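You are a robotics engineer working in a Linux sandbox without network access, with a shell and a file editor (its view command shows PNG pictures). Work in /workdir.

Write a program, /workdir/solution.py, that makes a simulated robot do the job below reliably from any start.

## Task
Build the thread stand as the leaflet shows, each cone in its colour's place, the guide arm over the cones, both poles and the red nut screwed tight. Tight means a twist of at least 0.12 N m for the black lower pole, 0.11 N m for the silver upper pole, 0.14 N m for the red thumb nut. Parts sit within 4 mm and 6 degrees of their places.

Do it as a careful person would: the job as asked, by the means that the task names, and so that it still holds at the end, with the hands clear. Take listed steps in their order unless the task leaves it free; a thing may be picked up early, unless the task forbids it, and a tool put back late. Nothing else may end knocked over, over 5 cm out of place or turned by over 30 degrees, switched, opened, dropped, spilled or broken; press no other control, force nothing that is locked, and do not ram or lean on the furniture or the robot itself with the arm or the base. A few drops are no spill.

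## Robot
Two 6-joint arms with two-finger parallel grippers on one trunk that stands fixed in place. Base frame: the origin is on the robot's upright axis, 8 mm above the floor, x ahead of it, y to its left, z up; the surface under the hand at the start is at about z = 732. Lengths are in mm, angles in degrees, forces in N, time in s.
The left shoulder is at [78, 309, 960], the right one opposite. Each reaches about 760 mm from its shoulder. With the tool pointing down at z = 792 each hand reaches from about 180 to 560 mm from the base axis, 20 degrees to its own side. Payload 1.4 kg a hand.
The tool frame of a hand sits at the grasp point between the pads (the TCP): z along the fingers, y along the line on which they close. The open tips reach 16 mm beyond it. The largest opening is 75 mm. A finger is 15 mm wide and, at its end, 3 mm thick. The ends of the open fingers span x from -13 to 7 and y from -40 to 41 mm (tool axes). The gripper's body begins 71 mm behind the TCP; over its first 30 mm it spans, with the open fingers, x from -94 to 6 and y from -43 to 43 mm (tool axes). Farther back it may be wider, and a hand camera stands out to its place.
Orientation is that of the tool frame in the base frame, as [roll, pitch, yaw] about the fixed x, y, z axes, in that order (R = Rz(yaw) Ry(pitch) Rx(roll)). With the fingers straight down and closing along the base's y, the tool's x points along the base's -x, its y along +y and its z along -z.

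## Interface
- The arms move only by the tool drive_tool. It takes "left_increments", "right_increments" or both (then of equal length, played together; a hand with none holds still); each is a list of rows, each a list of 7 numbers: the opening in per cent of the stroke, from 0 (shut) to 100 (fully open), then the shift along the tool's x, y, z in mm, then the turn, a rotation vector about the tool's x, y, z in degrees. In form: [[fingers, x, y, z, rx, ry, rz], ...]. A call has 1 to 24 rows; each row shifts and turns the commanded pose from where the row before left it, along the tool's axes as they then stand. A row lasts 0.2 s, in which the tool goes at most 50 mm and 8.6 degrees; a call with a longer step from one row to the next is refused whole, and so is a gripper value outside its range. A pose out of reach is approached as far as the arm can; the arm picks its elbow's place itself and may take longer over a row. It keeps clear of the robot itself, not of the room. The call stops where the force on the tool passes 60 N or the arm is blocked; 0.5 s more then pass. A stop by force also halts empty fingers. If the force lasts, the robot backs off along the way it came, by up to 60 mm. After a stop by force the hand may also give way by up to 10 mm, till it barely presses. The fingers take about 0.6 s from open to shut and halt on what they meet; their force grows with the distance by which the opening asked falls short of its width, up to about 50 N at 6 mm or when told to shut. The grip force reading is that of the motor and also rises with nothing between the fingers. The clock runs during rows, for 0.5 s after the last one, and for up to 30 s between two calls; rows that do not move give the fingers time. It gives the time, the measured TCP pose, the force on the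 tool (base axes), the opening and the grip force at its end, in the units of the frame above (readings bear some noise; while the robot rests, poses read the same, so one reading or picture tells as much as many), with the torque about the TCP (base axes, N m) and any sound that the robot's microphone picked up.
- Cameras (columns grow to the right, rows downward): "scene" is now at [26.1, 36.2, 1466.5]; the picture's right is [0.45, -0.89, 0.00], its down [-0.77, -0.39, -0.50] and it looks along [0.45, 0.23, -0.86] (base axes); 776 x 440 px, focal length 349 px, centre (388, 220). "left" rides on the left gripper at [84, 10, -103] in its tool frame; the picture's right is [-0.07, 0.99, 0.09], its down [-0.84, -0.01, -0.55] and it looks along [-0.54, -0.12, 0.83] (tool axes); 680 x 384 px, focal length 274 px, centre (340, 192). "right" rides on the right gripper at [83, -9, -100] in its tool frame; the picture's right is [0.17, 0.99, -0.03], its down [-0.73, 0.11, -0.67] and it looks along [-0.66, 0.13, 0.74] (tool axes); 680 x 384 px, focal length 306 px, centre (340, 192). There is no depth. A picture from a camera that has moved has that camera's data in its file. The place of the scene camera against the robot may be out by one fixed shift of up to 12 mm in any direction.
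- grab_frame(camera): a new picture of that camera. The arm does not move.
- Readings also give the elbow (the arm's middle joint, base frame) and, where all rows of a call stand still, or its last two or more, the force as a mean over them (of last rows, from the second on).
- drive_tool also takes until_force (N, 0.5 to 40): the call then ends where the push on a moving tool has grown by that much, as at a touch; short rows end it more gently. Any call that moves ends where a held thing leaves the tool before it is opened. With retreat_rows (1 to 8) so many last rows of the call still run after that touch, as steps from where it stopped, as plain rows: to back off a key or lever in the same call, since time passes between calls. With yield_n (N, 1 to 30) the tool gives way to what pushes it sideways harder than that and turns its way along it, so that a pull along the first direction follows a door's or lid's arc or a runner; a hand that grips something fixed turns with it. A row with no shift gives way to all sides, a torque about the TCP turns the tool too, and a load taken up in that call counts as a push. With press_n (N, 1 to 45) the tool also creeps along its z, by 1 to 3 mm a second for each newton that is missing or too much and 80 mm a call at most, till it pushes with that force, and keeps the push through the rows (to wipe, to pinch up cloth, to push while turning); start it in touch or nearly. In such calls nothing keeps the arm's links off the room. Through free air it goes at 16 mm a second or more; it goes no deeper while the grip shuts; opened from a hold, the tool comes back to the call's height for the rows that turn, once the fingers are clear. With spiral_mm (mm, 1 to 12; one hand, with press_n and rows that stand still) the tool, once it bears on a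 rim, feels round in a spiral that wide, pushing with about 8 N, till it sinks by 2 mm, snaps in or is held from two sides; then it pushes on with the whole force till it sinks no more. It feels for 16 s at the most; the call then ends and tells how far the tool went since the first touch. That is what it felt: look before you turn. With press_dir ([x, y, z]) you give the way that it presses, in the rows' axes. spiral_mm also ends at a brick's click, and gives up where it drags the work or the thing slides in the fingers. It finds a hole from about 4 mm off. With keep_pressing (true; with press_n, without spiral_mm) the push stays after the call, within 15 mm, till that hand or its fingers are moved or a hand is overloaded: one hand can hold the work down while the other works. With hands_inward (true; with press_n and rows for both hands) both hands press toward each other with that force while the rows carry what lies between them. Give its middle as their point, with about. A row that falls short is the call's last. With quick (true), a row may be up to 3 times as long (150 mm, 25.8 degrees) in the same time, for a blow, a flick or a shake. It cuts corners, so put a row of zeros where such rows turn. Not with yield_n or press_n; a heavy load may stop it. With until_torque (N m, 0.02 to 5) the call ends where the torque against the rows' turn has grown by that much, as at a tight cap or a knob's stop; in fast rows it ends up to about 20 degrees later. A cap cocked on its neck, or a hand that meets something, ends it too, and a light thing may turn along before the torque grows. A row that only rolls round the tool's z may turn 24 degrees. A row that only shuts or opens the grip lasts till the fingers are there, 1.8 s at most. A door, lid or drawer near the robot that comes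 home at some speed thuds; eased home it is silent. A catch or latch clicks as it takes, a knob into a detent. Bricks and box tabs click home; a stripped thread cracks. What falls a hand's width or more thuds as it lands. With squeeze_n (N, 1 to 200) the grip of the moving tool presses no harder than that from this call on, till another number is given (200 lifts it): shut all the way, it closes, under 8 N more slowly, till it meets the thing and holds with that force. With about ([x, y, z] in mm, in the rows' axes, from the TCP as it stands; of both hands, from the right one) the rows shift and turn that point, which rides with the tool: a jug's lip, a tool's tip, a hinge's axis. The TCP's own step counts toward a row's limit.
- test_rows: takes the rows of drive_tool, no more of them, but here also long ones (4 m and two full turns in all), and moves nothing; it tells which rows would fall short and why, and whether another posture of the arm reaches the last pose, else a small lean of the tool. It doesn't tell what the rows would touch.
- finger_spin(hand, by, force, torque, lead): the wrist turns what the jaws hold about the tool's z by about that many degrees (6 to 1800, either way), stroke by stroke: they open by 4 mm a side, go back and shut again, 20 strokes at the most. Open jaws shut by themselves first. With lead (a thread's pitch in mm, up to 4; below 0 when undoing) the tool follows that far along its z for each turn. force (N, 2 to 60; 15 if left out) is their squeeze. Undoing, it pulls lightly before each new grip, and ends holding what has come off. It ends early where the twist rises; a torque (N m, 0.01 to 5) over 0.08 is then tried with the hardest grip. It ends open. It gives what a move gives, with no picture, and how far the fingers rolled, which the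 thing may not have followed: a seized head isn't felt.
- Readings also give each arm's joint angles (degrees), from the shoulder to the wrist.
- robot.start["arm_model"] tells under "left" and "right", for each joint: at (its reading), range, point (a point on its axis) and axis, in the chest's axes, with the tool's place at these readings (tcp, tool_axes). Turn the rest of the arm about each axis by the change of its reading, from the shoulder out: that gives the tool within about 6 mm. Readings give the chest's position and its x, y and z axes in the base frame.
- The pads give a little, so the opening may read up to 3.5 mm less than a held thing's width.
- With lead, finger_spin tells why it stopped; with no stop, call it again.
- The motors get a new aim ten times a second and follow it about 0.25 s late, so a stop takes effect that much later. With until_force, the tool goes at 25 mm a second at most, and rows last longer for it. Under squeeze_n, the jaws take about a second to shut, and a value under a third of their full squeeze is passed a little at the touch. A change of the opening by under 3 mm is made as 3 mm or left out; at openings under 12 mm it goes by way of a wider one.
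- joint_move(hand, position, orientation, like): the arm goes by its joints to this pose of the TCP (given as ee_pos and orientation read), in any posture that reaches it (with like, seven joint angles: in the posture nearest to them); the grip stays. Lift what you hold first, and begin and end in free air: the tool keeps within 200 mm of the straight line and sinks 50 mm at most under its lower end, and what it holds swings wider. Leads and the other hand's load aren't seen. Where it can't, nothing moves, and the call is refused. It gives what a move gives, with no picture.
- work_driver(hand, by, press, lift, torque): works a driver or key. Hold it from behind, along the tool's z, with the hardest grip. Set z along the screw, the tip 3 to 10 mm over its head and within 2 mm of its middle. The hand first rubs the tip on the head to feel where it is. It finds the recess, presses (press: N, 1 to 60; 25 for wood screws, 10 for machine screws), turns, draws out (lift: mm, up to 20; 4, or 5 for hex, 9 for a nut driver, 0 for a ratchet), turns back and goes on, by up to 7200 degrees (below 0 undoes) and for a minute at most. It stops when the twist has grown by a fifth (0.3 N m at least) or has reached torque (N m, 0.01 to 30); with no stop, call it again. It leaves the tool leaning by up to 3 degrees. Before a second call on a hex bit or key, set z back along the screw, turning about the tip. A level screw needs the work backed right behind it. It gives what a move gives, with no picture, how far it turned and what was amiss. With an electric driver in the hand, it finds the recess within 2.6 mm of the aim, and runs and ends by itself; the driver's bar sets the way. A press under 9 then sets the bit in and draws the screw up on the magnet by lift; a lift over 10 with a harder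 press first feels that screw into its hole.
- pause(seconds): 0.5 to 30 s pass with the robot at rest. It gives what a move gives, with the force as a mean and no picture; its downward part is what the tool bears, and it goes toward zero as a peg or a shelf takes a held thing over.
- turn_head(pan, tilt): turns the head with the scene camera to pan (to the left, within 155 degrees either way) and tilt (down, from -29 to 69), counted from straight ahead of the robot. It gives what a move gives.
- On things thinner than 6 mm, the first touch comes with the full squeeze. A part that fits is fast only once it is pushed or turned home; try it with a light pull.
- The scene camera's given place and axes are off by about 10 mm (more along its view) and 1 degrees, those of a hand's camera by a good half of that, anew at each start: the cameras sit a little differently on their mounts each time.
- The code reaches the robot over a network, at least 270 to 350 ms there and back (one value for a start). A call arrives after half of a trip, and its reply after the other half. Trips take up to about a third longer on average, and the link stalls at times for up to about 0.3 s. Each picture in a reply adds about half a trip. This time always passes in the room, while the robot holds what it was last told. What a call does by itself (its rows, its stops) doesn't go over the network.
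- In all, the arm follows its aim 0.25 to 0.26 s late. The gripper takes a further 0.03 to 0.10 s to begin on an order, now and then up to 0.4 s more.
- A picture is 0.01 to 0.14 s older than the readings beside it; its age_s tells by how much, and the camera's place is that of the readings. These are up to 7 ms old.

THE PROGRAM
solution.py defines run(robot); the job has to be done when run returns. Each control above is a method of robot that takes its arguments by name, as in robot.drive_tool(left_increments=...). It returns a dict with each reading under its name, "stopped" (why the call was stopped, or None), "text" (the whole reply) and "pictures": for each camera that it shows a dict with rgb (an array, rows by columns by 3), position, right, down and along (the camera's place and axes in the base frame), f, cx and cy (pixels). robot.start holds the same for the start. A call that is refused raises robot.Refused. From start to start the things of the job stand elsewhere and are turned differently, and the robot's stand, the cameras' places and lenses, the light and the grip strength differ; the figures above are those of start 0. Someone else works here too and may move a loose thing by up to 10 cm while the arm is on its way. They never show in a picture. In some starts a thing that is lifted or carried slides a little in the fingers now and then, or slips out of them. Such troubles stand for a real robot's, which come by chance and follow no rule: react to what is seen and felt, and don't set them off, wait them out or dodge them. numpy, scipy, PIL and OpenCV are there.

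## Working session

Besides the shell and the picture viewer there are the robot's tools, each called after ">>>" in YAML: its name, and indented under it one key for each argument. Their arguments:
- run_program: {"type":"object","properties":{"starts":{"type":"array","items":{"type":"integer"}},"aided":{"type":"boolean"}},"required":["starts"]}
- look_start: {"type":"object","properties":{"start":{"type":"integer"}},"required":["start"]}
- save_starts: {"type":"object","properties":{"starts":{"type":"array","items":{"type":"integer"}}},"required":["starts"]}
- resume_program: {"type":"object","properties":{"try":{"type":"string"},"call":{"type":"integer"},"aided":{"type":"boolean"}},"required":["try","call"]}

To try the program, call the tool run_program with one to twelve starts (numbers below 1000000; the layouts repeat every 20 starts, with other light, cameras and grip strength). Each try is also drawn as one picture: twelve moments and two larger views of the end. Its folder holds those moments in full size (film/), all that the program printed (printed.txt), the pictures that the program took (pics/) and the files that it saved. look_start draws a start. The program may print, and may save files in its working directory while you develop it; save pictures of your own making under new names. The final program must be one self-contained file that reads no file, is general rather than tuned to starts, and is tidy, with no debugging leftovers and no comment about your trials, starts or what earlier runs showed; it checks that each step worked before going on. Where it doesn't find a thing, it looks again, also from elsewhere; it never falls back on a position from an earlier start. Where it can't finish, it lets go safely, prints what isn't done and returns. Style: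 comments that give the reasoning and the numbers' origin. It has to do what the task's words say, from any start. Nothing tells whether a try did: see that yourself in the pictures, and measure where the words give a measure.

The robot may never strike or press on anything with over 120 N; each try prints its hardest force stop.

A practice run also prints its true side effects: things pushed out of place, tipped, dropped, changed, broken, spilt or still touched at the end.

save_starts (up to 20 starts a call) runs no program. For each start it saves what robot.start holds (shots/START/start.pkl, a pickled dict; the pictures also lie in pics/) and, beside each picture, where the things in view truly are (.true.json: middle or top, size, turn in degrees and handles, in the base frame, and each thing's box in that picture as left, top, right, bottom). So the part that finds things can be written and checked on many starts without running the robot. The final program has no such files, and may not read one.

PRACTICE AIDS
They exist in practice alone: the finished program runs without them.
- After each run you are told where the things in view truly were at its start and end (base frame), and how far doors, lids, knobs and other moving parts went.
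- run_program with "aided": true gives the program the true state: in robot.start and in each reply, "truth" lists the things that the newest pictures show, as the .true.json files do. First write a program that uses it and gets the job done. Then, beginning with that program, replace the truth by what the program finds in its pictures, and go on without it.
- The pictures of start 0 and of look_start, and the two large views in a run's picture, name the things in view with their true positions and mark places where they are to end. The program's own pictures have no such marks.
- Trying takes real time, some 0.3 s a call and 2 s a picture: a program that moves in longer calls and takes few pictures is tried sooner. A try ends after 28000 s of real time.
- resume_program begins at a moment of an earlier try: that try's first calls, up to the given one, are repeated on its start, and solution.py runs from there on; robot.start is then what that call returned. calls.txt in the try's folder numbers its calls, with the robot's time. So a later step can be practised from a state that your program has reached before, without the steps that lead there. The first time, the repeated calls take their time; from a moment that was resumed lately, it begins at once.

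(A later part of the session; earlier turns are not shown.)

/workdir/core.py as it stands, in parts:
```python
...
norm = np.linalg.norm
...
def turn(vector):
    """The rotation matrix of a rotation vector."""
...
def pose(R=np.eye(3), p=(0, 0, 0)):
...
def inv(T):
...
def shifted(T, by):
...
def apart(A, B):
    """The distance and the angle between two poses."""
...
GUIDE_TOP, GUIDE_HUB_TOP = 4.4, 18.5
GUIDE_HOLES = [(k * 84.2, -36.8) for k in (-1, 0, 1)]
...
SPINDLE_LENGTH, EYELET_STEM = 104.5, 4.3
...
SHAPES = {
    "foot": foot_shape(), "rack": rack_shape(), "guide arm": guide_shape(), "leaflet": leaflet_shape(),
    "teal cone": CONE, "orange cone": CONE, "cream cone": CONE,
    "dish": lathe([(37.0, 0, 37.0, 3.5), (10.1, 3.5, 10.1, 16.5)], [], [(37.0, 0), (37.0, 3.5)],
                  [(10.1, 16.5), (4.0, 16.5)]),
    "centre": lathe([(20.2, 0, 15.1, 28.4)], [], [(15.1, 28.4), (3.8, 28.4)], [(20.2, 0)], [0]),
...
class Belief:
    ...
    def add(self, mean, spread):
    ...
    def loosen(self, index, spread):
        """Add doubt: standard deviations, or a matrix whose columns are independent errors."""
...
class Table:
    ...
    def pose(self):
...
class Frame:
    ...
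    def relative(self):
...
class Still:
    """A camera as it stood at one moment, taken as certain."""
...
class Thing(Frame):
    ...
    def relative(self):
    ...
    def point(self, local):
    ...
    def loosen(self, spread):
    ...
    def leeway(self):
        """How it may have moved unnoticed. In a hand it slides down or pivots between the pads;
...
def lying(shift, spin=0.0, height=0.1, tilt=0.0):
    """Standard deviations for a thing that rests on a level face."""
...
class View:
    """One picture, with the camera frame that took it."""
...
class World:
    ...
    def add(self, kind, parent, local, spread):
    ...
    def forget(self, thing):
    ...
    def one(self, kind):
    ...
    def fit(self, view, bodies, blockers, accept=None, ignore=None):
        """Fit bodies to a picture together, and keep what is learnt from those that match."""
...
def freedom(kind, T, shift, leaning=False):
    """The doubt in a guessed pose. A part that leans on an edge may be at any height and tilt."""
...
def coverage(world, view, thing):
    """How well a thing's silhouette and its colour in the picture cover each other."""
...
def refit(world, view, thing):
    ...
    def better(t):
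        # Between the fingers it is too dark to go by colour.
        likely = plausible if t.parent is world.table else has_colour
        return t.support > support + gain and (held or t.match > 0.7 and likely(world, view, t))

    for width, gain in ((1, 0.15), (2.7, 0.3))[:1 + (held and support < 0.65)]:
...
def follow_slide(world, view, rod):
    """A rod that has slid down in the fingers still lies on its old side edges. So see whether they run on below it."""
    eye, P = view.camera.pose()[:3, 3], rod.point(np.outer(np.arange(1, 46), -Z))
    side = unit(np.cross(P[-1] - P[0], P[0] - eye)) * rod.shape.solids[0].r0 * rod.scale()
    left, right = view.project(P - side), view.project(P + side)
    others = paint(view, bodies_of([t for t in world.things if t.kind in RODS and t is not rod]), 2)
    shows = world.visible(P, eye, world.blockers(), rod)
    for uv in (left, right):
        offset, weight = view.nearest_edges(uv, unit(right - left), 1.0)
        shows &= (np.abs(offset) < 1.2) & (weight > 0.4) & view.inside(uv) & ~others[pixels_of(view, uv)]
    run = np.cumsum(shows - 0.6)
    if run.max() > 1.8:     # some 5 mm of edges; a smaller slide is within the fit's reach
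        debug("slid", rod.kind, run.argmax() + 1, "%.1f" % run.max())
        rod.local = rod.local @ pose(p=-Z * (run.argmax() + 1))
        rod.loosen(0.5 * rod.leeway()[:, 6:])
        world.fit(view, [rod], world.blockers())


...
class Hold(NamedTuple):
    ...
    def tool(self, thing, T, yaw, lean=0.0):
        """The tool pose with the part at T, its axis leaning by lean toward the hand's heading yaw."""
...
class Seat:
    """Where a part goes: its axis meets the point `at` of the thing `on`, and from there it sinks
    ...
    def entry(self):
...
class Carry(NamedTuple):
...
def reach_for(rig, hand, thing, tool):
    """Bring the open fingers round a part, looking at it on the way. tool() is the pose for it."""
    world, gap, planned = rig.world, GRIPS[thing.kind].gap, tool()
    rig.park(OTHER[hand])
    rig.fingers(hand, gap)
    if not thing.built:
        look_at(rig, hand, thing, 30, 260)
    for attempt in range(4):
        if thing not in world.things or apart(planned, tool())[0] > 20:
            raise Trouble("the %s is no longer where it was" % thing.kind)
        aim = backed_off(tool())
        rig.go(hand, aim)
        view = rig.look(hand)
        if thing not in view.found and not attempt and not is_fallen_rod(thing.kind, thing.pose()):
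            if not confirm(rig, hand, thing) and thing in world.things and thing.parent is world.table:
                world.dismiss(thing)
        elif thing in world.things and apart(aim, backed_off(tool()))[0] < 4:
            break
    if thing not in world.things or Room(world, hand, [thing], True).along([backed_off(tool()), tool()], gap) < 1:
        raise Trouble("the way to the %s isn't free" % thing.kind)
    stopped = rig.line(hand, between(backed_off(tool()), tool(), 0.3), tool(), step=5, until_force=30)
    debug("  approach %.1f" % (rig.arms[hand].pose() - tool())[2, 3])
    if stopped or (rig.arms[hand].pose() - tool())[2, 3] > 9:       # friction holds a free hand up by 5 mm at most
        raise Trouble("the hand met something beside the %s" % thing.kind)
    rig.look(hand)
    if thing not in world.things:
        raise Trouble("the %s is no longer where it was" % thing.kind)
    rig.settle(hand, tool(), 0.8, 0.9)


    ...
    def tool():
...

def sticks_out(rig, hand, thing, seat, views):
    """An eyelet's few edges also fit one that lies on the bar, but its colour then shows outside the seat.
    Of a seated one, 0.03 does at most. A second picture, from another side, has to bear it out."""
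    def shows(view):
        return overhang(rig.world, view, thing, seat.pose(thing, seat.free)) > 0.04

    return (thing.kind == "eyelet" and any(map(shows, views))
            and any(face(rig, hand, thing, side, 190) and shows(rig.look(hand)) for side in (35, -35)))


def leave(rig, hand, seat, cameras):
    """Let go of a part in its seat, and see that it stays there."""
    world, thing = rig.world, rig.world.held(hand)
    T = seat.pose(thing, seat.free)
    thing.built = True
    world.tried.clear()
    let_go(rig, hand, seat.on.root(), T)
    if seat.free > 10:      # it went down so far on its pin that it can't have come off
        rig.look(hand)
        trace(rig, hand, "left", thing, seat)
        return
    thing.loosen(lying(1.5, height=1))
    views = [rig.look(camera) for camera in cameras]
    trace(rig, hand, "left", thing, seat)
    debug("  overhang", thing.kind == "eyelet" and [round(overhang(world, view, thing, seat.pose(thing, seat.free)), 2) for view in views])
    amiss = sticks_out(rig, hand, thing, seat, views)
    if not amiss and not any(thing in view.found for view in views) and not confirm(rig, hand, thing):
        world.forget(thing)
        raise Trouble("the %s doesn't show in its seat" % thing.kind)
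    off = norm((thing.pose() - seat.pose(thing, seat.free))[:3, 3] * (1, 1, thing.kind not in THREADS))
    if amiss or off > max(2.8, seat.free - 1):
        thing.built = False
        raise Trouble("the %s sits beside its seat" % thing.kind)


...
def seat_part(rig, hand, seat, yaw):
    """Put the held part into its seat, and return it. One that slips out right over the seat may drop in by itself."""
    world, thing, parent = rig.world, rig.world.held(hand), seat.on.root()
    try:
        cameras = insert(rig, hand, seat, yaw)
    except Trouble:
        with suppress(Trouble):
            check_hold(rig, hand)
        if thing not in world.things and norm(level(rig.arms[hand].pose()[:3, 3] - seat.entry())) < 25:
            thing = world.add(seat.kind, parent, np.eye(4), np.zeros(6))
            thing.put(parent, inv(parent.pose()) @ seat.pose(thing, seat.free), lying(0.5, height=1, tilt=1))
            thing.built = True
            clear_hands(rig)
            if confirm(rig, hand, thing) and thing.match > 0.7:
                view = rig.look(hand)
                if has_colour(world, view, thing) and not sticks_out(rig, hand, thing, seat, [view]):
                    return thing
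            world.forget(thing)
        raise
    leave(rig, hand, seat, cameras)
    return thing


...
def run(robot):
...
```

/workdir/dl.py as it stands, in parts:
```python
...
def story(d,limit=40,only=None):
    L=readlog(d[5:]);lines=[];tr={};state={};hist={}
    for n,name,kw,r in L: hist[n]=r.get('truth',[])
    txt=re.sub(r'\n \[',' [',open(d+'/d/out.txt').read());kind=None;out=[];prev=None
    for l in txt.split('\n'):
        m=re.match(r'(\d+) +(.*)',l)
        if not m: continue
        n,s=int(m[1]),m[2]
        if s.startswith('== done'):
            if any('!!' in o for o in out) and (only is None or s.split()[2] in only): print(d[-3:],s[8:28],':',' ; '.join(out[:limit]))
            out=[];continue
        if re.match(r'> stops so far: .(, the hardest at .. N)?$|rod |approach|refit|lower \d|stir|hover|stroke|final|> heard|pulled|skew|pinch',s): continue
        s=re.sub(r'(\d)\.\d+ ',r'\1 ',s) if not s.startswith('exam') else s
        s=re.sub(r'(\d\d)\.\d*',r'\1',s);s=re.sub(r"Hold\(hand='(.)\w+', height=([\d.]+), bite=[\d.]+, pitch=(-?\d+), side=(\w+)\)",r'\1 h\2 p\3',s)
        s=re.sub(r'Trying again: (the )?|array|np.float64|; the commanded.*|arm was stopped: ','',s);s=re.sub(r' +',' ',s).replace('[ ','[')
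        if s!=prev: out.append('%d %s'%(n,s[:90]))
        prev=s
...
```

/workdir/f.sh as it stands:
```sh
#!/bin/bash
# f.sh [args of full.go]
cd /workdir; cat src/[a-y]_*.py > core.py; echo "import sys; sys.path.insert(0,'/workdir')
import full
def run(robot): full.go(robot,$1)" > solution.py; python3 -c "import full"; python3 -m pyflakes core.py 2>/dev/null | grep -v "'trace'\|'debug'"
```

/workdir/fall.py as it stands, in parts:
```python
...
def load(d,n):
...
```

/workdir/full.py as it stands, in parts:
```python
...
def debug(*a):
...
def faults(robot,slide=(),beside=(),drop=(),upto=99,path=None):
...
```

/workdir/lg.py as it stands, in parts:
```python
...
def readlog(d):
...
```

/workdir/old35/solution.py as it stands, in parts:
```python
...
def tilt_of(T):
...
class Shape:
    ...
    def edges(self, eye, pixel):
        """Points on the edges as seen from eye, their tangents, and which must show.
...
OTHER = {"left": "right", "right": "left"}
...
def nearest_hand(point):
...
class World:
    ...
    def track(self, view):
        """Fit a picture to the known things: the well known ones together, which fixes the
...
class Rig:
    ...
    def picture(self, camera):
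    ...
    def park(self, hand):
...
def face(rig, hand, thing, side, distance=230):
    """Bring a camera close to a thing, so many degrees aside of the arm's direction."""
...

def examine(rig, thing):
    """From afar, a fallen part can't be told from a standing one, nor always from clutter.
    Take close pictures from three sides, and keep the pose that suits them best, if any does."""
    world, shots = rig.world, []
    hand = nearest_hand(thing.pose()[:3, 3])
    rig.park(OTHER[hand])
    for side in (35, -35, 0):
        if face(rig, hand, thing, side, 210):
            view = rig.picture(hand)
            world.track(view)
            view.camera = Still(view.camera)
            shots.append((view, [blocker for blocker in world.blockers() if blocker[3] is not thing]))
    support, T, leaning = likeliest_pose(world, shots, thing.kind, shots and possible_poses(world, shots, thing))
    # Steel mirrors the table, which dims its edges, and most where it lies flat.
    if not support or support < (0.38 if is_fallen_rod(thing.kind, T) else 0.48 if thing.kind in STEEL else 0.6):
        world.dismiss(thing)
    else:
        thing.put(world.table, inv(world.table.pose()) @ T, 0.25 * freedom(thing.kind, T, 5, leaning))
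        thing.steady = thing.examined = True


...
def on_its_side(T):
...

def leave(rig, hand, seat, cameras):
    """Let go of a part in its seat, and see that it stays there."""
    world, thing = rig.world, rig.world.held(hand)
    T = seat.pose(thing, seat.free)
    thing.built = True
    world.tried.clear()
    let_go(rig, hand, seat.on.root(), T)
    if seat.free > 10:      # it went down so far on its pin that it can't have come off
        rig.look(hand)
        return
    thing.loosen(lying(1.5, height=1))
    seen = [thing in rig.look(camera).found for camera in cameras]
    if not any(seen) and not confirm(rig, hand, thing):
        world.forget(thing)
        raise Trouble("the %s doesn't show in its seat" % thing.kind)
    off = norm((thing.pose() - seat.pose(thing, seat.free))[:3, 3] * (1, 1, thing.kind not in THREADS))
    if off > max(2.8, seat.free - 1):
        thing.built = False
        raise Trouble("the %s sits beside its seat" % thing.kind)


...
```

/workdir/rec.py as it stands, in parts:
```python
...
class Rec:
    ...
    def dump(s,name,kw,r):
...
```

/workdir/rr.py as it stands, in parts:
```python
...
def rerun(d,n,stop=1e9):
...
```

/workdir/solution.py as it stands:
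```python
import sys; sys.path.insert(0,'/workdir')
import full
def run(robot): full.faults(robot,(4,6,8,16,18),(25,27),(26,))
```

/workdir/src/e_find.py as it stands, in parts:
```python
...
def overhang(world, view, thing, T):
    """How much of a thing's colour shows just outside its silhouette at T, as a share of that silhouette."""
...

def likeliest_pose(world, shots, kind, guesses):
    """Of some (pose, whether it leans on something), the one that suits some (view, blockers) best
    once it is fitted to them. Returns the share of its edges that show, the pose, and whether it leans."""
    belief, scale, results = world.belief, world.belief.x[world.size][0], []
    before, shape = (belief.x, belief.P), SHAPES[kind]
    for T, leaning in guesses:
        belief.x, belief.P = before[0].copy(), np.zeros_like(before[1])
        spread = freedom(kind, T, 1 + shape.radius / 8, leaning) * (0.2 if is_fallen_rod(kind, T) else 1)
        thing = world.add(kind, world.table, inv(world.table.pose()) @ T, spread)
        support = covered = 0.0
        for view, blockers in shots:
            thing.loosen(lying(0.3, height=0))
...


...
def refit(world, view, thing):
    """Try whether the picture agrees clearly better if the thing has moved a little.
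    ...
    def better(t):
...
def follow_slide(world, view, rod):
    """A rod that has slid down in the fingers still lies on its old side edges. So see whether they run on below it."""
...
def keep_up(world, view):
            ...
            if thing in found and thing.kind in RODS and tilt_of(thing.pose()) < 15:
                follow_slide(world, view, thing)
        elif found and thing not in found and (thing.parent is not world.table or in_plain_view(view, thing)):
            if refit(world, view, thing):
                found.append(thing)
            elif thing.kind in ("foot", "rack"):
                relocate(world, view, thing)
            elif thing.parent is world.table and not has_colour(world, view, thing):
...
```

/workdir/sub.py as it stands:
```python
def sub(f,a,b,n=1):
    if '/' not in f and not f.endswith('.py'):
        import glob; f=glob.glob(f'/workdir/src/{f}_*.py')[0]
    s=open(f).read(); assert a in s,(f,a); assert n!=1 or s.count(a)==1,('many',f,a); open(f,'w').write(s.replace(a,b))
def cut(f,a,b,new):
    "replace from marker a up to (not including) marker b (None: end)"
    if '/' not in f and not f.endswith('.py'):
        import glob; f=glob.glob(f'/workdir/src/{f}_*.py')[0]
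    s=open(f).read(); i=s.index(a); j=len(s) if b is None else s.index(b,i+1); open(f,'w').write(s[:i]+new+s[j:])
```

View /workdir/m.png

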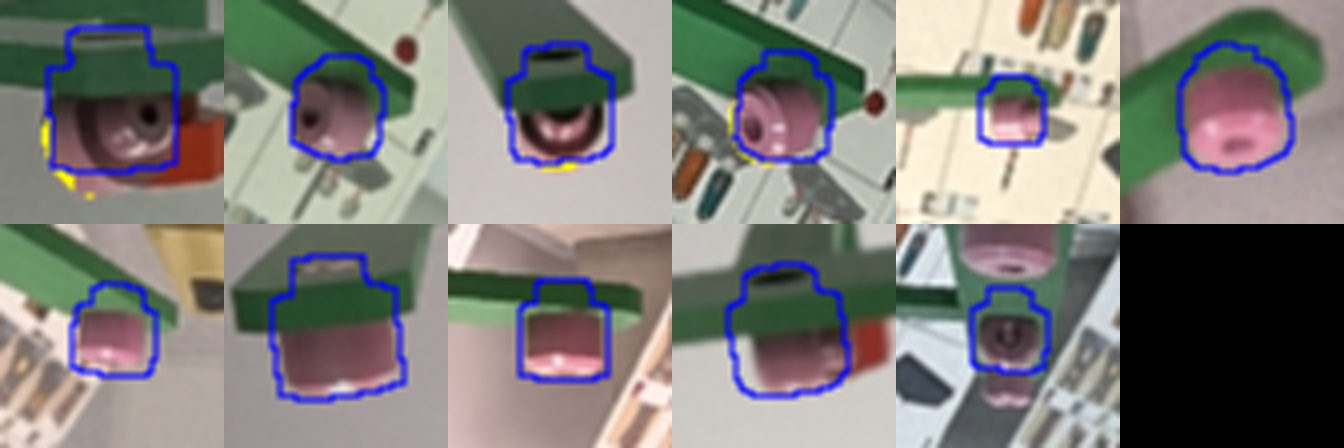

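```bash
cd /workdir && cat > p3.py <<'E'
import pickle,glob,re,sys
from dv import *
from lg import readlog
import core
core.debug=lambda *a:None
def merit(world,shots,kind,T):
    belief, scale = world.belief, world.belief.x[world.size][0];before, shape = (belief.x, belief.P), SHAPES[kind]
    belief.x, belief.P = before[0].copy(), np.zeros_like(before[1])
    thing = world.add(kind, world.table, inv(world.table.pose()) @ T, freedom(kind, T, 1 + shape.radius / 8, False))
    support = covered = 0.0
    for view, blockers in shots:
        thing.loosen(lying(0.3, height=0));world.fit(view, [thing], blockers + [(shape, inv(thing.pose()), scale, thing)])
        support += thing.support / len(shots);covered += coverage(world, view, thing) / len(shots)
    world.forget(thing);belief.x, belief.P = before
    return support+covered,support,covered
for f in sorted(sum([glob.glob(f'runs/{a}*/d/out.txt') for a in sys.argv[1:]],[])):
    d=f.split('/')[1];L=None;out=[]
    for m in re.finditer(r'(\d+) == done (2[567]) fit_part eyelet',open(f).read()):
        n=int(m[1]);L=L or readlog(d)
        _,rig,res=pickle.load(open(f'runs/{d}/d/ck_{n}.pkl','rb'));w=rig.world
        for t in w.things:t.shape=SHAPES[t.kind]
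        t=res[-1];g=w.one('guide arm');seat=min([Seat("eyelet", g, (*at, GUIDE_TOP), EYELET_STEM) for at in GUIDE_HOLES],key=lambda s:norm(s.entry()-t.pose()[:3,3]))
        shots=[]
        for k,name,kw,r in L:
            if n-1<=k<=n and name=='grab_frame':
                c=kw['camera'];p=r['pictures'][c];im=cv2.imread(f'runs/{d}/'+p['rgb'])
                v=View(dict(p,rgb=im[...,::-1]),Still(w.cameras[c]));shots.append((v,[b for b in w.blockers() if b[3] is not t]))
        T=seat.pose(t,seat.free);a=merit(w,shots,'eyelet',T)
        ly=[shifted(pose(R,-R@(Z*8.6)),seat.entry()+Z*5.6) for R in (turn(Z*y)@turn(X*90) for y in range(0,360,20))]
        b=max(merit(w,shots,'eyelet',T) for T in ly)
        out.append('%.2f(%.2f %.2f)'%(a[0]-b[0],a[1],b[1]))
    if out:print(d,*out)
E
(python3 p3.py 036 027 > o1.txt & python3 p3.py 030 > o2.txt; wait); cat o1.txt o2.txt
```

```text
027_start129 0.16(0.86 0.67) 0.11(0.80 0.68)
027_start134 -0.10(0.72 0.80) 0.08(0.81 0.72)
027_start136 0.23(0.89 0.61) 0.10(0.86 0.72)
027_start137 -0.14(0.66 0.75) -0.06(0.76 0.79)
027_start200 0.14(0.80 0.66) 0.11(0.78 0.66)
027_start202 0.14(0.79 0.63) 0.06(0.79 0.70)
027_start204 0.11(0.83 0.70) 0.10(0.80 0.71)
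027_start7 0.09(0.79 0.69) 0.10(0.84 0.73)
036_start471 0.18(0.85 0.70) 0.09(0.80 0.68) -0.39(0.57 0.75)
036_start478 0.15(0.83 0.68) 0.13(0.88 0.72) -0.18(0.73 0.73)
036_start487 0.19(0.85 0.64) 0.10(0.81 0.74) -0.33(0.67 0.86)
036_start509 0.06(0.77 0.73) 0.07(0.76 0.69) 0.07(0.78 0.72)
036_start514 0.12(0.76 0.64) 0.07(0.77 0.69) 0.07(0.73 0.65)
036_start515 0.13(0.80 0.68) 0.00(0.76 0.74) -0.08(0.76 0.77)
030_start407 0.03(0.75 0.70) 0.03(0.76 0.74) 0.12(0.83 0.67)
030_start409 0.04(0.83 0.78) -0.12(0.65 0.74) -0.02(0.77 0.77)
030_start413 0.01(0.73 0.71) 0.05(0.79 0.74) 0.08(0.75 0.67)
030_start414 0.06(0.55 0.57) 0.12(0.79 0.69) 0.10(0.80 0.72)
030_start415 0.12(0.77 0.64) 0.14(0.84 0.67) 0.01(0.76 0.75)
030_start419 0.08(0.81 0.73) 0.01(0.79 0.75) 0.03(0.81 0.76)
030_start420 0.01(0.69 0.63) 0.06(0.85 0.76) 0.06(0.80 0.75)
```

```bash
cd /workdir; f(){ awk -v a=$2 -v b=$3 '$1>=a && $1<=b' runs/036_start$1/d/out.txt | sed -E 's/([0-9]\.[0-9])[0-9]+/\1/g;s/Hold\(hand=//;s/side=None//;s/np.float64//g' | tr -s ' ' | cut -c1-${4:-100}; }; f 514 1218 1400 | grep -v "lower\|stir" | head -32; echo; f 515 1321 1400 130| head -14; echo; f 478 345 385 | head; echo; f 514 385 410 | head -6
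```

```text
1219 eyelet [ 618.9 -302.5 739.4] 92 'right', height=9.5, bite=0, pitch=36, ) [[ 0. 0. 1. ]
1225 approach 3.3
1247 examined eyelet 0.9 [372.8 42.8 746.0] (array([373.1, 42.6, 745.9]), 0) False
1247 eyelet [373.1 42.6 739.4] 52 'left', height=9.5, bite=0, pitch=51, ) True
1253 approach -0.4
1262 refit eyelet 3.4 mm 1.0 deg 0.2>0.9
1264 refit eyelet 2.7 mm 2.6 deg 0.2>0.7
1267 hover [-0.8 0.2 3.1] m 0.8 F [-4.3, 1.4, -2.9] 13.1
1272 refit eyelet 2.0 mm 0.1 deg 0.4>0.8
1272 rest [ 2.7 -5.6 -4.9] m 0.8 F [-0.2, -0.5, 0.1] 12.9
1276 refit eyelet 9.4 mm 1.4 deg 0.4>0.8
1278 refit eyelet 10.1 mm 2.8 deg 0.4>0.7
1286 hover [-1.1 0.1 2.0] m 0.7 F [6.2, -3.3, 3.6] 12.9
1291 refit eyelet 1.9 mm 1.0 deg 0.3>0.8
1291 rest [ 4.5 -0.9 -5.8] m 0.8 F [9.2, -3.5, 3.4] 12.9
1295 refit eyelet 10.1 mm 2.6 deg 0.3>0.8
1297 refit eyelet 9.9 mm 2.9 deg 0.4>0.7
1305 hover [ 0.3 -0.6 2.4] m 0.7 F [9.6, -3.5, 2.8] 12.9
1310 refit eyelet 2.7 mm 0.4 deg 0.3>0.7
1310 rest [ 4.1 0.6 -1.4] m 0.7 F [0.7, 0.2, 0.6] 12.9
1313 refit eyelet 1.6 mm 2.9 deg 0.5>0.7
1314 refit eyelet 12.5 mm 1.7 deg 0.4>0.6
1316 refit eyelet 13.0 mm 7.9 deg 0.5>0.8
1321 hover [-0.4 0.2 3.0] m 0.8 F [-8.7, 3.0, -4.3] 12.9
1326 rest [ 7.7 2.5 -0.9] m 0.5 F [7.2, -2.9, 3.5] 12.9
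1330 refit eyelet 10.5 mm 1.5 deg 0.2>0.7
1332 refit eyelet 9.9 mm 1.6 deg 0.3>0.6
1337 hover [-1.4 -0.6 3.1] m 0.7 F [2.1, 0.3, 0.1] 12.9
1342 rest [ 0.5 0.8 -0.9] m 0.7 F [0.4, 0.4, 2.1] 12.9
1346 refit eyelet 10.7 mm 5.1 deg 0.4>0.5
1356 hover [-1.2 -0.5 0.3] m 0.4 F [8.9, -2.2, 2.6] 12.9
1359 refit eyelet 11.4 mm 1.8 deg 0.5>0.7

1324 !! Trying again: no hand can bring the eyelet to its seat
1341 forgot [] found 0
1358 !! Trying again: no loose eyelet can be found
1367 examined eyelet 0.8 [541.5 -42. 753.1] (array([544.7, -38.9, 753.2]), 90) False
1367 eyelet [548.4 -33.6 753.2] 263 'right', height=12.5, bite=3.5, pitch=-48, ) [[ -0.7 -0.6 0. ]
1373 approach -0.4
1394 examined eyelet 0.7 [411.2 -19.2 753.5] (array([411.6, -19.1, 753.2]), 90) False
1394 eyelet [416.2 -14.5 753.2] 116 'left', height=12.5, bite=3.5, pitch=84, ) True

346 rest [ 1.6 -0.2 -87.4] m 0.0 F [-3.6, 4.9, 4.3] 19.2
349 refit spindle 0.3 mm 0.9 deg 0.5>0.9
349 left [ 0.0 1.1 -87.5] m 0.9 F [3.4, -2.5, -2.1] 38.1
349 == done 9 fit_part dish t=650 real 669 cpu 58
353 dish [301.1 304.9 745.1] 35 'right', height=9, bite=0, pitch=48, ) True
360 approach 42.0
360 !! Trying again: the hand met something beside the dish
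364 dish [301.2 304.9 745.1] 35 'right', height=9, bite=0, pitch=48, ) True
371 approach 0.5

388 dish [409.6 585.0 739.4 ] 35 'left', height=9, bite=0, pitch=51, ) True
395 forgot [('dish', [410.0, 585.0])] found 3
395 !! Trying again: the dish is no longer where it was
404 examined dish 0.9 [654.9 478.5 747.8] (array([654.7, 478.6, 747.7 ]), 0) False
410 examined dish 0.9 [553.9 533.2 747.9] (array([553.8, 533.2, 747.7]), 0) False
```

```bash
cd /workdir && D=runs/036_start514/d; python3 mont.py m.png 4 1.3 $(for n in 1261 1262 1264 1271 1272 1275 1276 1278; do echo $D/o$n.jpg@190,30,490,260; done); cat > p.py <<'E'
from lg import *
for n,name,kw,r in readlog('036_start478'):
    if 358<=n<=360: print(n,name,r['stopped'],r['right_force'],r['right_joint angles'])
for n,name,kw,r in readlog('036_start514'):
    if n in(1261,1272,1275): print(n,name,r['left_joint angles'],r['right_joint angles'])
E
python3 p.py
```

```text
358 drive_tool None [0.6, 2.2, 1.0] [73.0, 52.8, 0.0, 75.9, 6.4, 106.6, 14.9]Traceback (most recent call last):
  File "/workdir/p.py", line 3, in <module>
    if 358<=n<=360: print(n,name,r['stopped'],r['right_force'],r['right_joint angles'])
                                              ~^^^^^^^^^^^^^^^
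KeyError: 'right_force'
```

View /workdir/m.png

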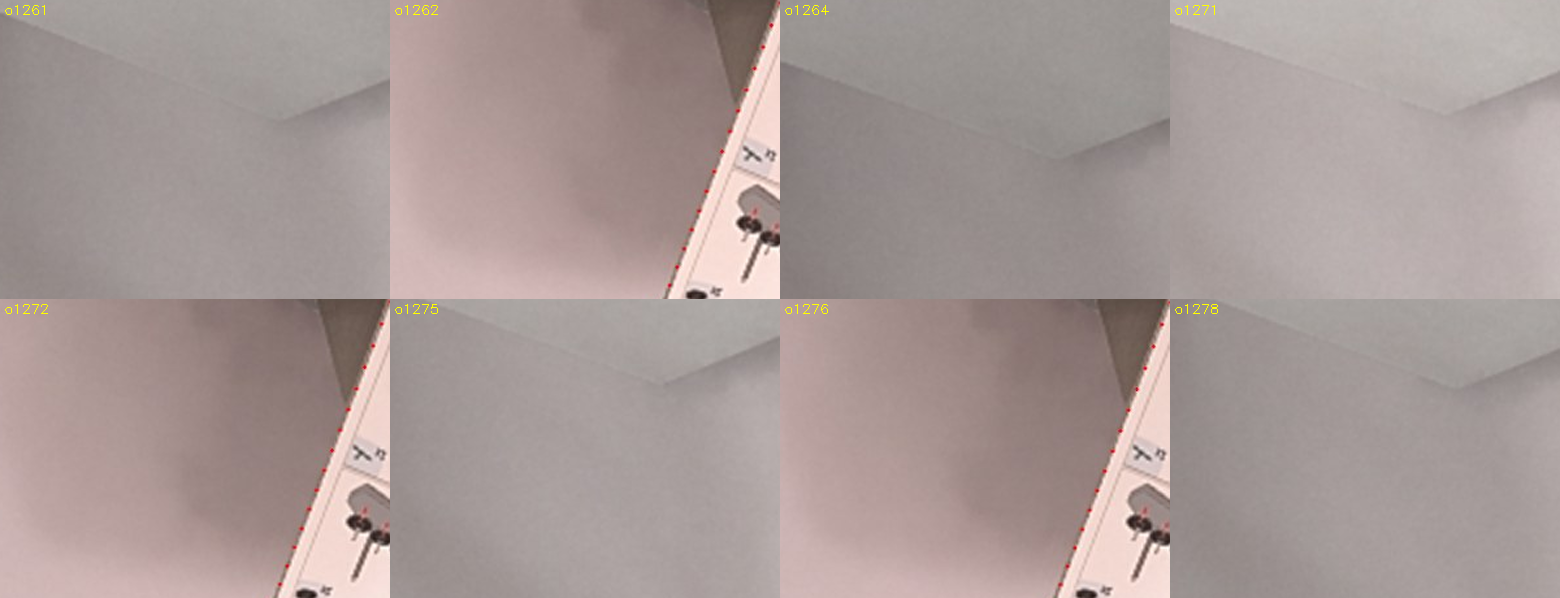

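```bash
cd /workdir && D=runs/036_start514/d; python3 mont.py m.png 2 0.8 $(for n in 1261 1262 1275 1276; do echo $D/o$n.jpg@200,60,1160,560; done); cat > p.py <<'E'
from lg import *
for n,name,kw,r in readlog('036_start478'):
    if n in(358,360): print(n,name,r['stopped'],r['right_force'],r['right_joint angles'])
for n,name,kw,r in readlog('036_start514'):
    if n in(1260,1270,1273): print(n,name,r.get('left_joint angles'),r.get('right_joint angles'))
E
python3 p.py
```

```text
358 drive_tool None [0.6, 2.2, 1.0] [73.0, 52.8, 0.0, 75.9, 6.4, 106.6, 14.9]
360 drive_tool None [-1.6, -8.1, 1.2] [72.9, 53.3, 0.0, 75.2, 7.1, 105.9, 15.0]
1260 drive_tool [20.9, 51.4, 0.0, 29.4, 49.3, 87.1, -1.8] [17.5, 34.3, 0.0, 56.5, 39.2, 52.9, -27.5]
1270 drive_tool [21.2, 41.7, 0.0, 53.9, 31.8, 87.2, -2.3] [17.6, 34.3, 0.0, 56.5, 39.1, 52.9, -27.5]
1273 drive_tool [21.2, 42.5, 0.0, 48.7, 35.7, 87.2, -2.3] [17.6, 34.3, 0.0, 56.5, 39.1, 52.9, -27.5]
```

View /workdir/m.png

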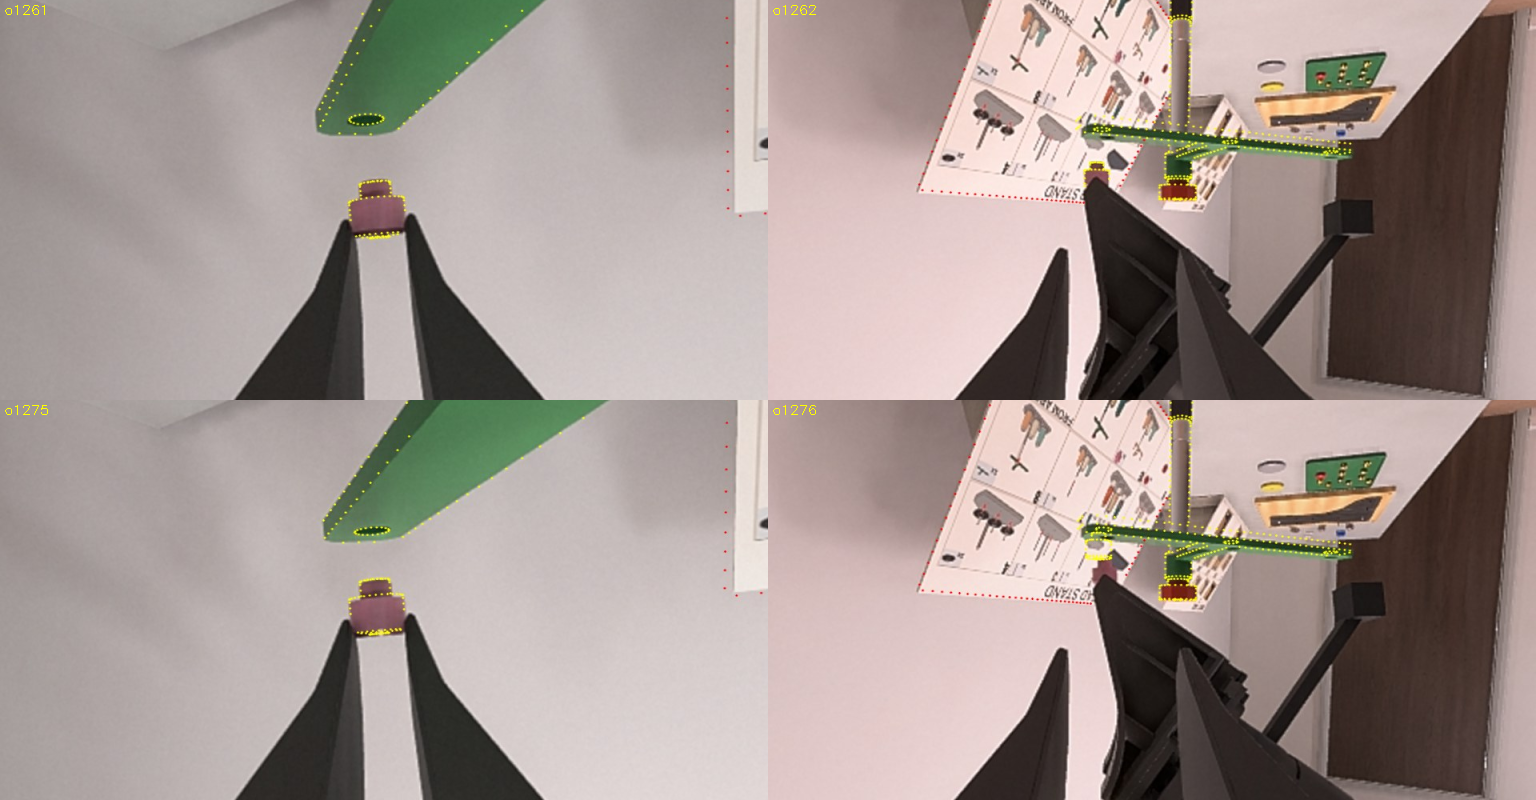

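```bash
cd /workdir && cat > p.py <<'E'
from sub import *
sub('i','''tool(), step=5, until_force=30)''','''tool(), step=5)''')
sub('e','''        # Between the fingers it is too dark to go by colour.
        likely = plausible if t.parent is world.table else has_colour
        return t.support > support + gain and (held or t.match > 0.7 and likely(world, view, t))
''','''        if held:    # too dark there to go by colour; but had it slid very far, it would have fallen out
            return t.support > support + gain and apart(t.home, t.relative())[0] < 0.6 * t.shape.radius
        likely = plausible if t.parent is world.table else has_colour
        return t.support > support + gain and t.match > 0.7 and likely(world, view, t)
''')
sub('e','''        rod.local = rod.local @ pose(p=-Z * (run.argmax() + 1))''','''        rod.local = rod.home = rod.local @ pose(p=-Z * (run.argmax() + 1))''')
E
python3 p.py; cat src/[a-y]_*.py > core.py; cat > p2.py <<'E'
import sys,re
from rr import *
_ku=full._ku
def ku(w,v):
    f=_ku(w,v);g=w.one('guide arm')
    if g in f and g.shown>0.3 and v.camera.parent is not w.head:
        x,P,L,m,s=w.belief.x.copy(),w.belief.P.copy(),g.local,g.match,g.support;A=g.point([(*h,GUIDE_TOP) for h in GUIDE_HOLES]);c0=coverage(w,v,g)
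        g.loosen(g.leeway());ok=w.fit(v,[g],w.blockers());B=g.point([(*h,GUIDE_TOP) for h in GUIDE_HOLES]);N.append(s)
        if g.support>s+0.06 or s<0.7: print(full.S['rig'].robot.n,'%.2f>%.2f c%.2f>%.2f'%(s,g.support,c0,coverage(w,v,g)),(B-A)[1].round(1),end=' | ')
        w.belief.x,w.belief.P,g.local,g.match,g.support=x,P,L,m,s
    return f
core.keep_up=ku
for d in sys.argv[1:]:
    cks={int(m[2]):int(m[1]) for m in re.finditer(r'(\d+) == done (\d+)',open(f'runs/{d}/d/out.txt').read())}
    N=[];print(d,end=': ');rerun(d,cks[23],cks[24]+62);print('  supports',np.percentile(N,[0,20,50]).round(2))
E
(python3 p2.py 036_start514 036_start515 036_start509 > o1.txt &  python3 p2.py 036_start487 036_start471 036_start478 > o2.txt; wait); cat o1.txt o2.txt | tr '\n' ' ' | sed 's/036_/\n/g' | tr -s ' ' | cut -c1-900
```

```text
start514: 1262 0.65>0.85 c0.48>0.72 [-1.7 1.8 3.6] | 1272 0.66>0.90 c0.47>0.69 [-1.1 1.3 3.5] | done ('diverged', 1274, 'grab_frame', 'drive_tool') supports [0.64 0.66 0.77] 
start515: 1110 0.76>0.90 c0.85>0.84 [-0.3 -0.4 0. ] | 1132 0.68>0.94 c0.67>0.76 [0.6 1.3 0.7] | 1144 0.58>0.92 c0.66>0.77 [0.9 1.4 0.9] | 1151 0.77>0.94 c0.71>0.76 [0.5 0.7 0.5] | 1216 0.60>0.86 c0.86>0.88 [0.2 1.8 0.8] | 1217 0.69>0.93 c0.64>0.70 [0.7 2.4 2.2] | done ('diverged', 1228, 'drive_tool', 'grab_frame') supports [0.58 0.68 0.8 ] 
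start509: 1121 0.70>0.77 c0.84>0.80 [ 0.8 -4.6 0.9] | 1129 0.87>0.93 c0.68>0.67 [ 0.1 -0.5 -0. ] | 1148 0.70>0.77 c0.53>0.55 [ 0. -0.5 0.1] | done ('diverged', 1191, 'grab_frame', 'drive_tool') supports [0.7 0.73 0.88] 
start487: 1088 0.67>0.87 c0.65>0.69 [-1.8 2.3 1.1] | 1103 0.76>0.89 c0.64>0.66 [-0.9 0.9 0.8] | 1107 0.82>0.89 c0.65>0.66 [-0.6 0.6 0.7] | done ('diverged', 1114, 'grab_frame', 'drive_tool') supports [0.66 0.72 0.79] 
start471: done ('diverged', 1296, 'drive_tool', 'grab_frame') Traceback (most recent call last):
  File "/workdir/p2.py", line 15, in <module>
    N=[];print(d,end=': ');rerun(d,cks[23],cks[24]+62);print('  supports',np.percentile(N,[0,20,50]).round(2))
                                                                          ~~~~~~~~~~~~~^^^^^^^^^^^^^
    return _quantile_unchecked(
        a, q, axis, out, overwrite_input, method, keepdims, weights)
    return _ureduce(a,
                    func=_quantile_ureduce_func,
    ...<5 lines>...
                    overwrite_input=overwrite_input,
                    method=method)
    r = func(a, **kwargs)
    result = _quantile(arr,
                       quantiles=q,
    ...<2 lines>...
                       out=out,
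                       weights=wgt)
    slices_having_nans = np.isnan(arr[-1, ...])
                                  ~~~^^^^^^^^^
IndexError: index -1 is out of bounds for axis 0 with size 0
```

```bash
cd /workdir && grep -c "0.6 \* t.shape.radius" src/e_find.py && cat > p.py <<'E'
from sub import *
sub('e','''                follow_slide(world, view, thing)
''','''                follow_slide(world, view, thing)
        elif thing.kind == "guide arm" and thing.built and thing in found:
            # The nut lifts its drooping bar. A fit that is off by the bar's thickness still matches half its edges.
            if thing.support < 0.8 and view.camera.parent is not world.head:
                refit(world, view, thing)
''')
cut('g','def examine(rig, thing):','''    support, T, leaning = likeliest_pose''','''def close_shots(rig, thing):
    """Close pictures of a thing from three sides, each with what else is in it: (view, blockers)."""
    world, hand, shots = rig.world, nearest_hand(thing.pose()[:3, 3]), []
    rig.park(OTHER[hand])
    for side in (35, -35, 0):
        if face(rig, hand, thing, side, 210):
            view = rig.picture(hand)
            world.track(view)
            shots.append(shot_of(world, view, thing))
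    return shots


def examine(rig, thing):
    """From afar, a fallen part can't be told from a standing one, nor always from clutter.
    Keep the pose that suits close pictures best, if any does."""
    world, shots = rig.world, close_shots(rig, thing)
''')
sub('e','''def likeliest_pose(world, shots, kind, guesses):''','''def shot_of(world, view, thing):
    """A picture to be used after the arms have moved on, with all that may hide a thing in it."""
    view.camera = Still(view.camera)
    return view, [blocker for blocker in world.blockers() if blocker[3] is not thing]


def likeliest_pose(world, shots, kind, guesses):''')
sub('g','''from three sides, each with what else is in it: (view, blockers)."""''','''from three sides."""''')
cut('i','def sticks_out(','def leave(','''def has_toppled(rig, thing, seat, views):
    """An eyelet's few edges also fit one that lies on the bar, or on its side in the hole. So see whether its
    colour shows outside the seat (of a seated one, 0.03 does at most) or a lying pose suits the pictures better.
    Pictures from other sides have to bear that out."""
    def seems_so(shots):
        likeliest = likeliest_pose(world, shots, thing.kind, [(T, False) for T in (seated, *toppled)])[1]
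        debug("  toppled?", round(tilt_of(likeliest)), np.array([overhang(world, view, thing, seated) for view, _ in shots]))
        return on_its_side(likeliest) or any(overhang(world, view, thing, seated) > 0.04 for view, _ in shots)

    world, seated = rig.world, seat.pose(thing, seat.free)
    # The middle of its head, 8.6 mm up its axis, would lie 5.6 mm over the hole.
    toppled = [pose(turn(Z * yaw) @ turn(X * 90), seat.entry() + Z * 5.6) @ pose(p=-Z * 8.6)
               for yaw in range(0, 360, 20)]
    return (thing.kind == "eyelet" and seems_so([shot_of(world, view, thing) for view in views])
            and seems_so(close_shots(rig, thing)))


''')
sub('i','''    debug("  overhang", thing.kind == "eyelet" and [round(overhang(world, view, thing, seat.pose(thing, seat.free)), 2) for view in views])
    amiss = sticks_out(rig, hand, thing, seat, views)
    if not amiss and''','''    toppled = has_toppled(rig, thing, seat, views)
    if not toppled and''')
sub('i','if amiss or off','if toppled or off')
sub('j','not sticks_out(rig, hand, thing, seat, [view])','not has_toppled(rig, thing, seat, [view])')
E
python3 p.py; grep -n -A12 "^class Still" src/*.py; cat >> full.py <<'E'
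# short runs without spindles..cones; the second stage of the eyelet check is always logged
def margins(world,shots,thing,seat):
    def merit(T):
        belief,scale=world.belief,thing.scale();before=(belief.x,belief.P);belief.x,belief.P=before[0].copy(),np.zeros_like(before[1])
        t=world.add('eyelet',world.table,inv(world.table.pose())@T,freedom('eyelet',T,2.2,False));m=0
        for view,bl in shots:
            t.loosen(lying(0.3,height=0));world.fit(view,[t],bl+[(t.shape,inv(t.pose()),scale,t)]);m+=(t.support+coverage(world,view,t))/len(shots)
        world.forget(t);belief.x,belief.P=before;return m
    return merit(seat.pose(thing,seat.free))-max(merit(pose(turn(Z*y)@turn(X*90),seat.entry()+Z*5.6)@pose(p=-Z*8.6)) for y in range(0,360,20))
def short(robot):
    _fr=core.fit_row;_ht=core.has_toppled
    core.fit_row=lambda rig,seats:_fr(rig,seats) if seats and seats[0].kind=='eyelet' else []
    def ht(rig,thing,seat,views):
        a=margins(rig.world,[shot_of(rig.world,v,thing) for v in views],thing,seat);shots=close_shots(rig,thing)
        debug('!! MARGINS %.2f %.2f'%(a,margins(rig.world,shots,thing,seat)),len(shots))
        r=rig.robot;rig.robot=None;pickle.dump((rig,thing,seat,views,shots),open(f'd/sh_{r.n}.pkl','wb'));rig.robot=r
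        return _ht(rig,thing,seat,views)
    core.has_toppled=ht
    faults(robot,(),(13,14,15))
E
./f.sh; sed -i 's/full.go(robot,)/full.short(robot)/' solution.py; cat solution.py; grep -n import dv.py
```

```text
1
src/c_kin.py:240:class Still:
src/c_kin.py-241-    """A camera as it stood at one moment, taken as certain."""
src/c_kin.py-242-
src/c_kin.py-243-    def __init__(self, camera):
src/c_kin.py-244-        self.place, self.none = camera.pose(), camera.belief.twists()
src/c_kin.py-245-
src/c_kin.py-246-    def pose(self):
src/c_kin.py-247-        return self.place
src/c_kin.py-248-
src/c_kin.py-249-    def twists(self):
src/c_kin.py-250-        return self.none
src/c_kin.py-251-
src/c_kin.py-252-
import sys; sys.path.insert(0,'/workdir')
import full
def run(robot): full.short(robot)
1:import os; os.environ['OMP_NUM_THREADS']='1'; os.environ['OPENBLAS_NUM_THREADS']='1'
2:from core import *
3:import pickle,glob,time,sys
```

```bash
cd /workdir && sed -i 's/camera.pose(), camera.belief.twists()/camera.pose(), 0 * camera.twists()/' src/c_kin.py && ./f.sh; sed -i 's/full.go(robot,)/full.short(robot)/' solution.py; cat > p2.py <<'E'
from rr import *
rerun('036_start487',1221,1317)
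E
python3 p2.py; tail -4 /tmp/rr/d/out.txt | cut -c1-150; rm -rf runs/027_* runs/028_*
```

```text
done ('diverged', 1263, 'grab_frame', 'drive_tool')
 [470.    20.   732.97]]
1253 refit guide arm 0.6 mm 1.0 deg 0.80>0.96
1255 refit orange cone 1.6 mm 1.6 deg 0.44>0.82
1256   approach 0.3
```

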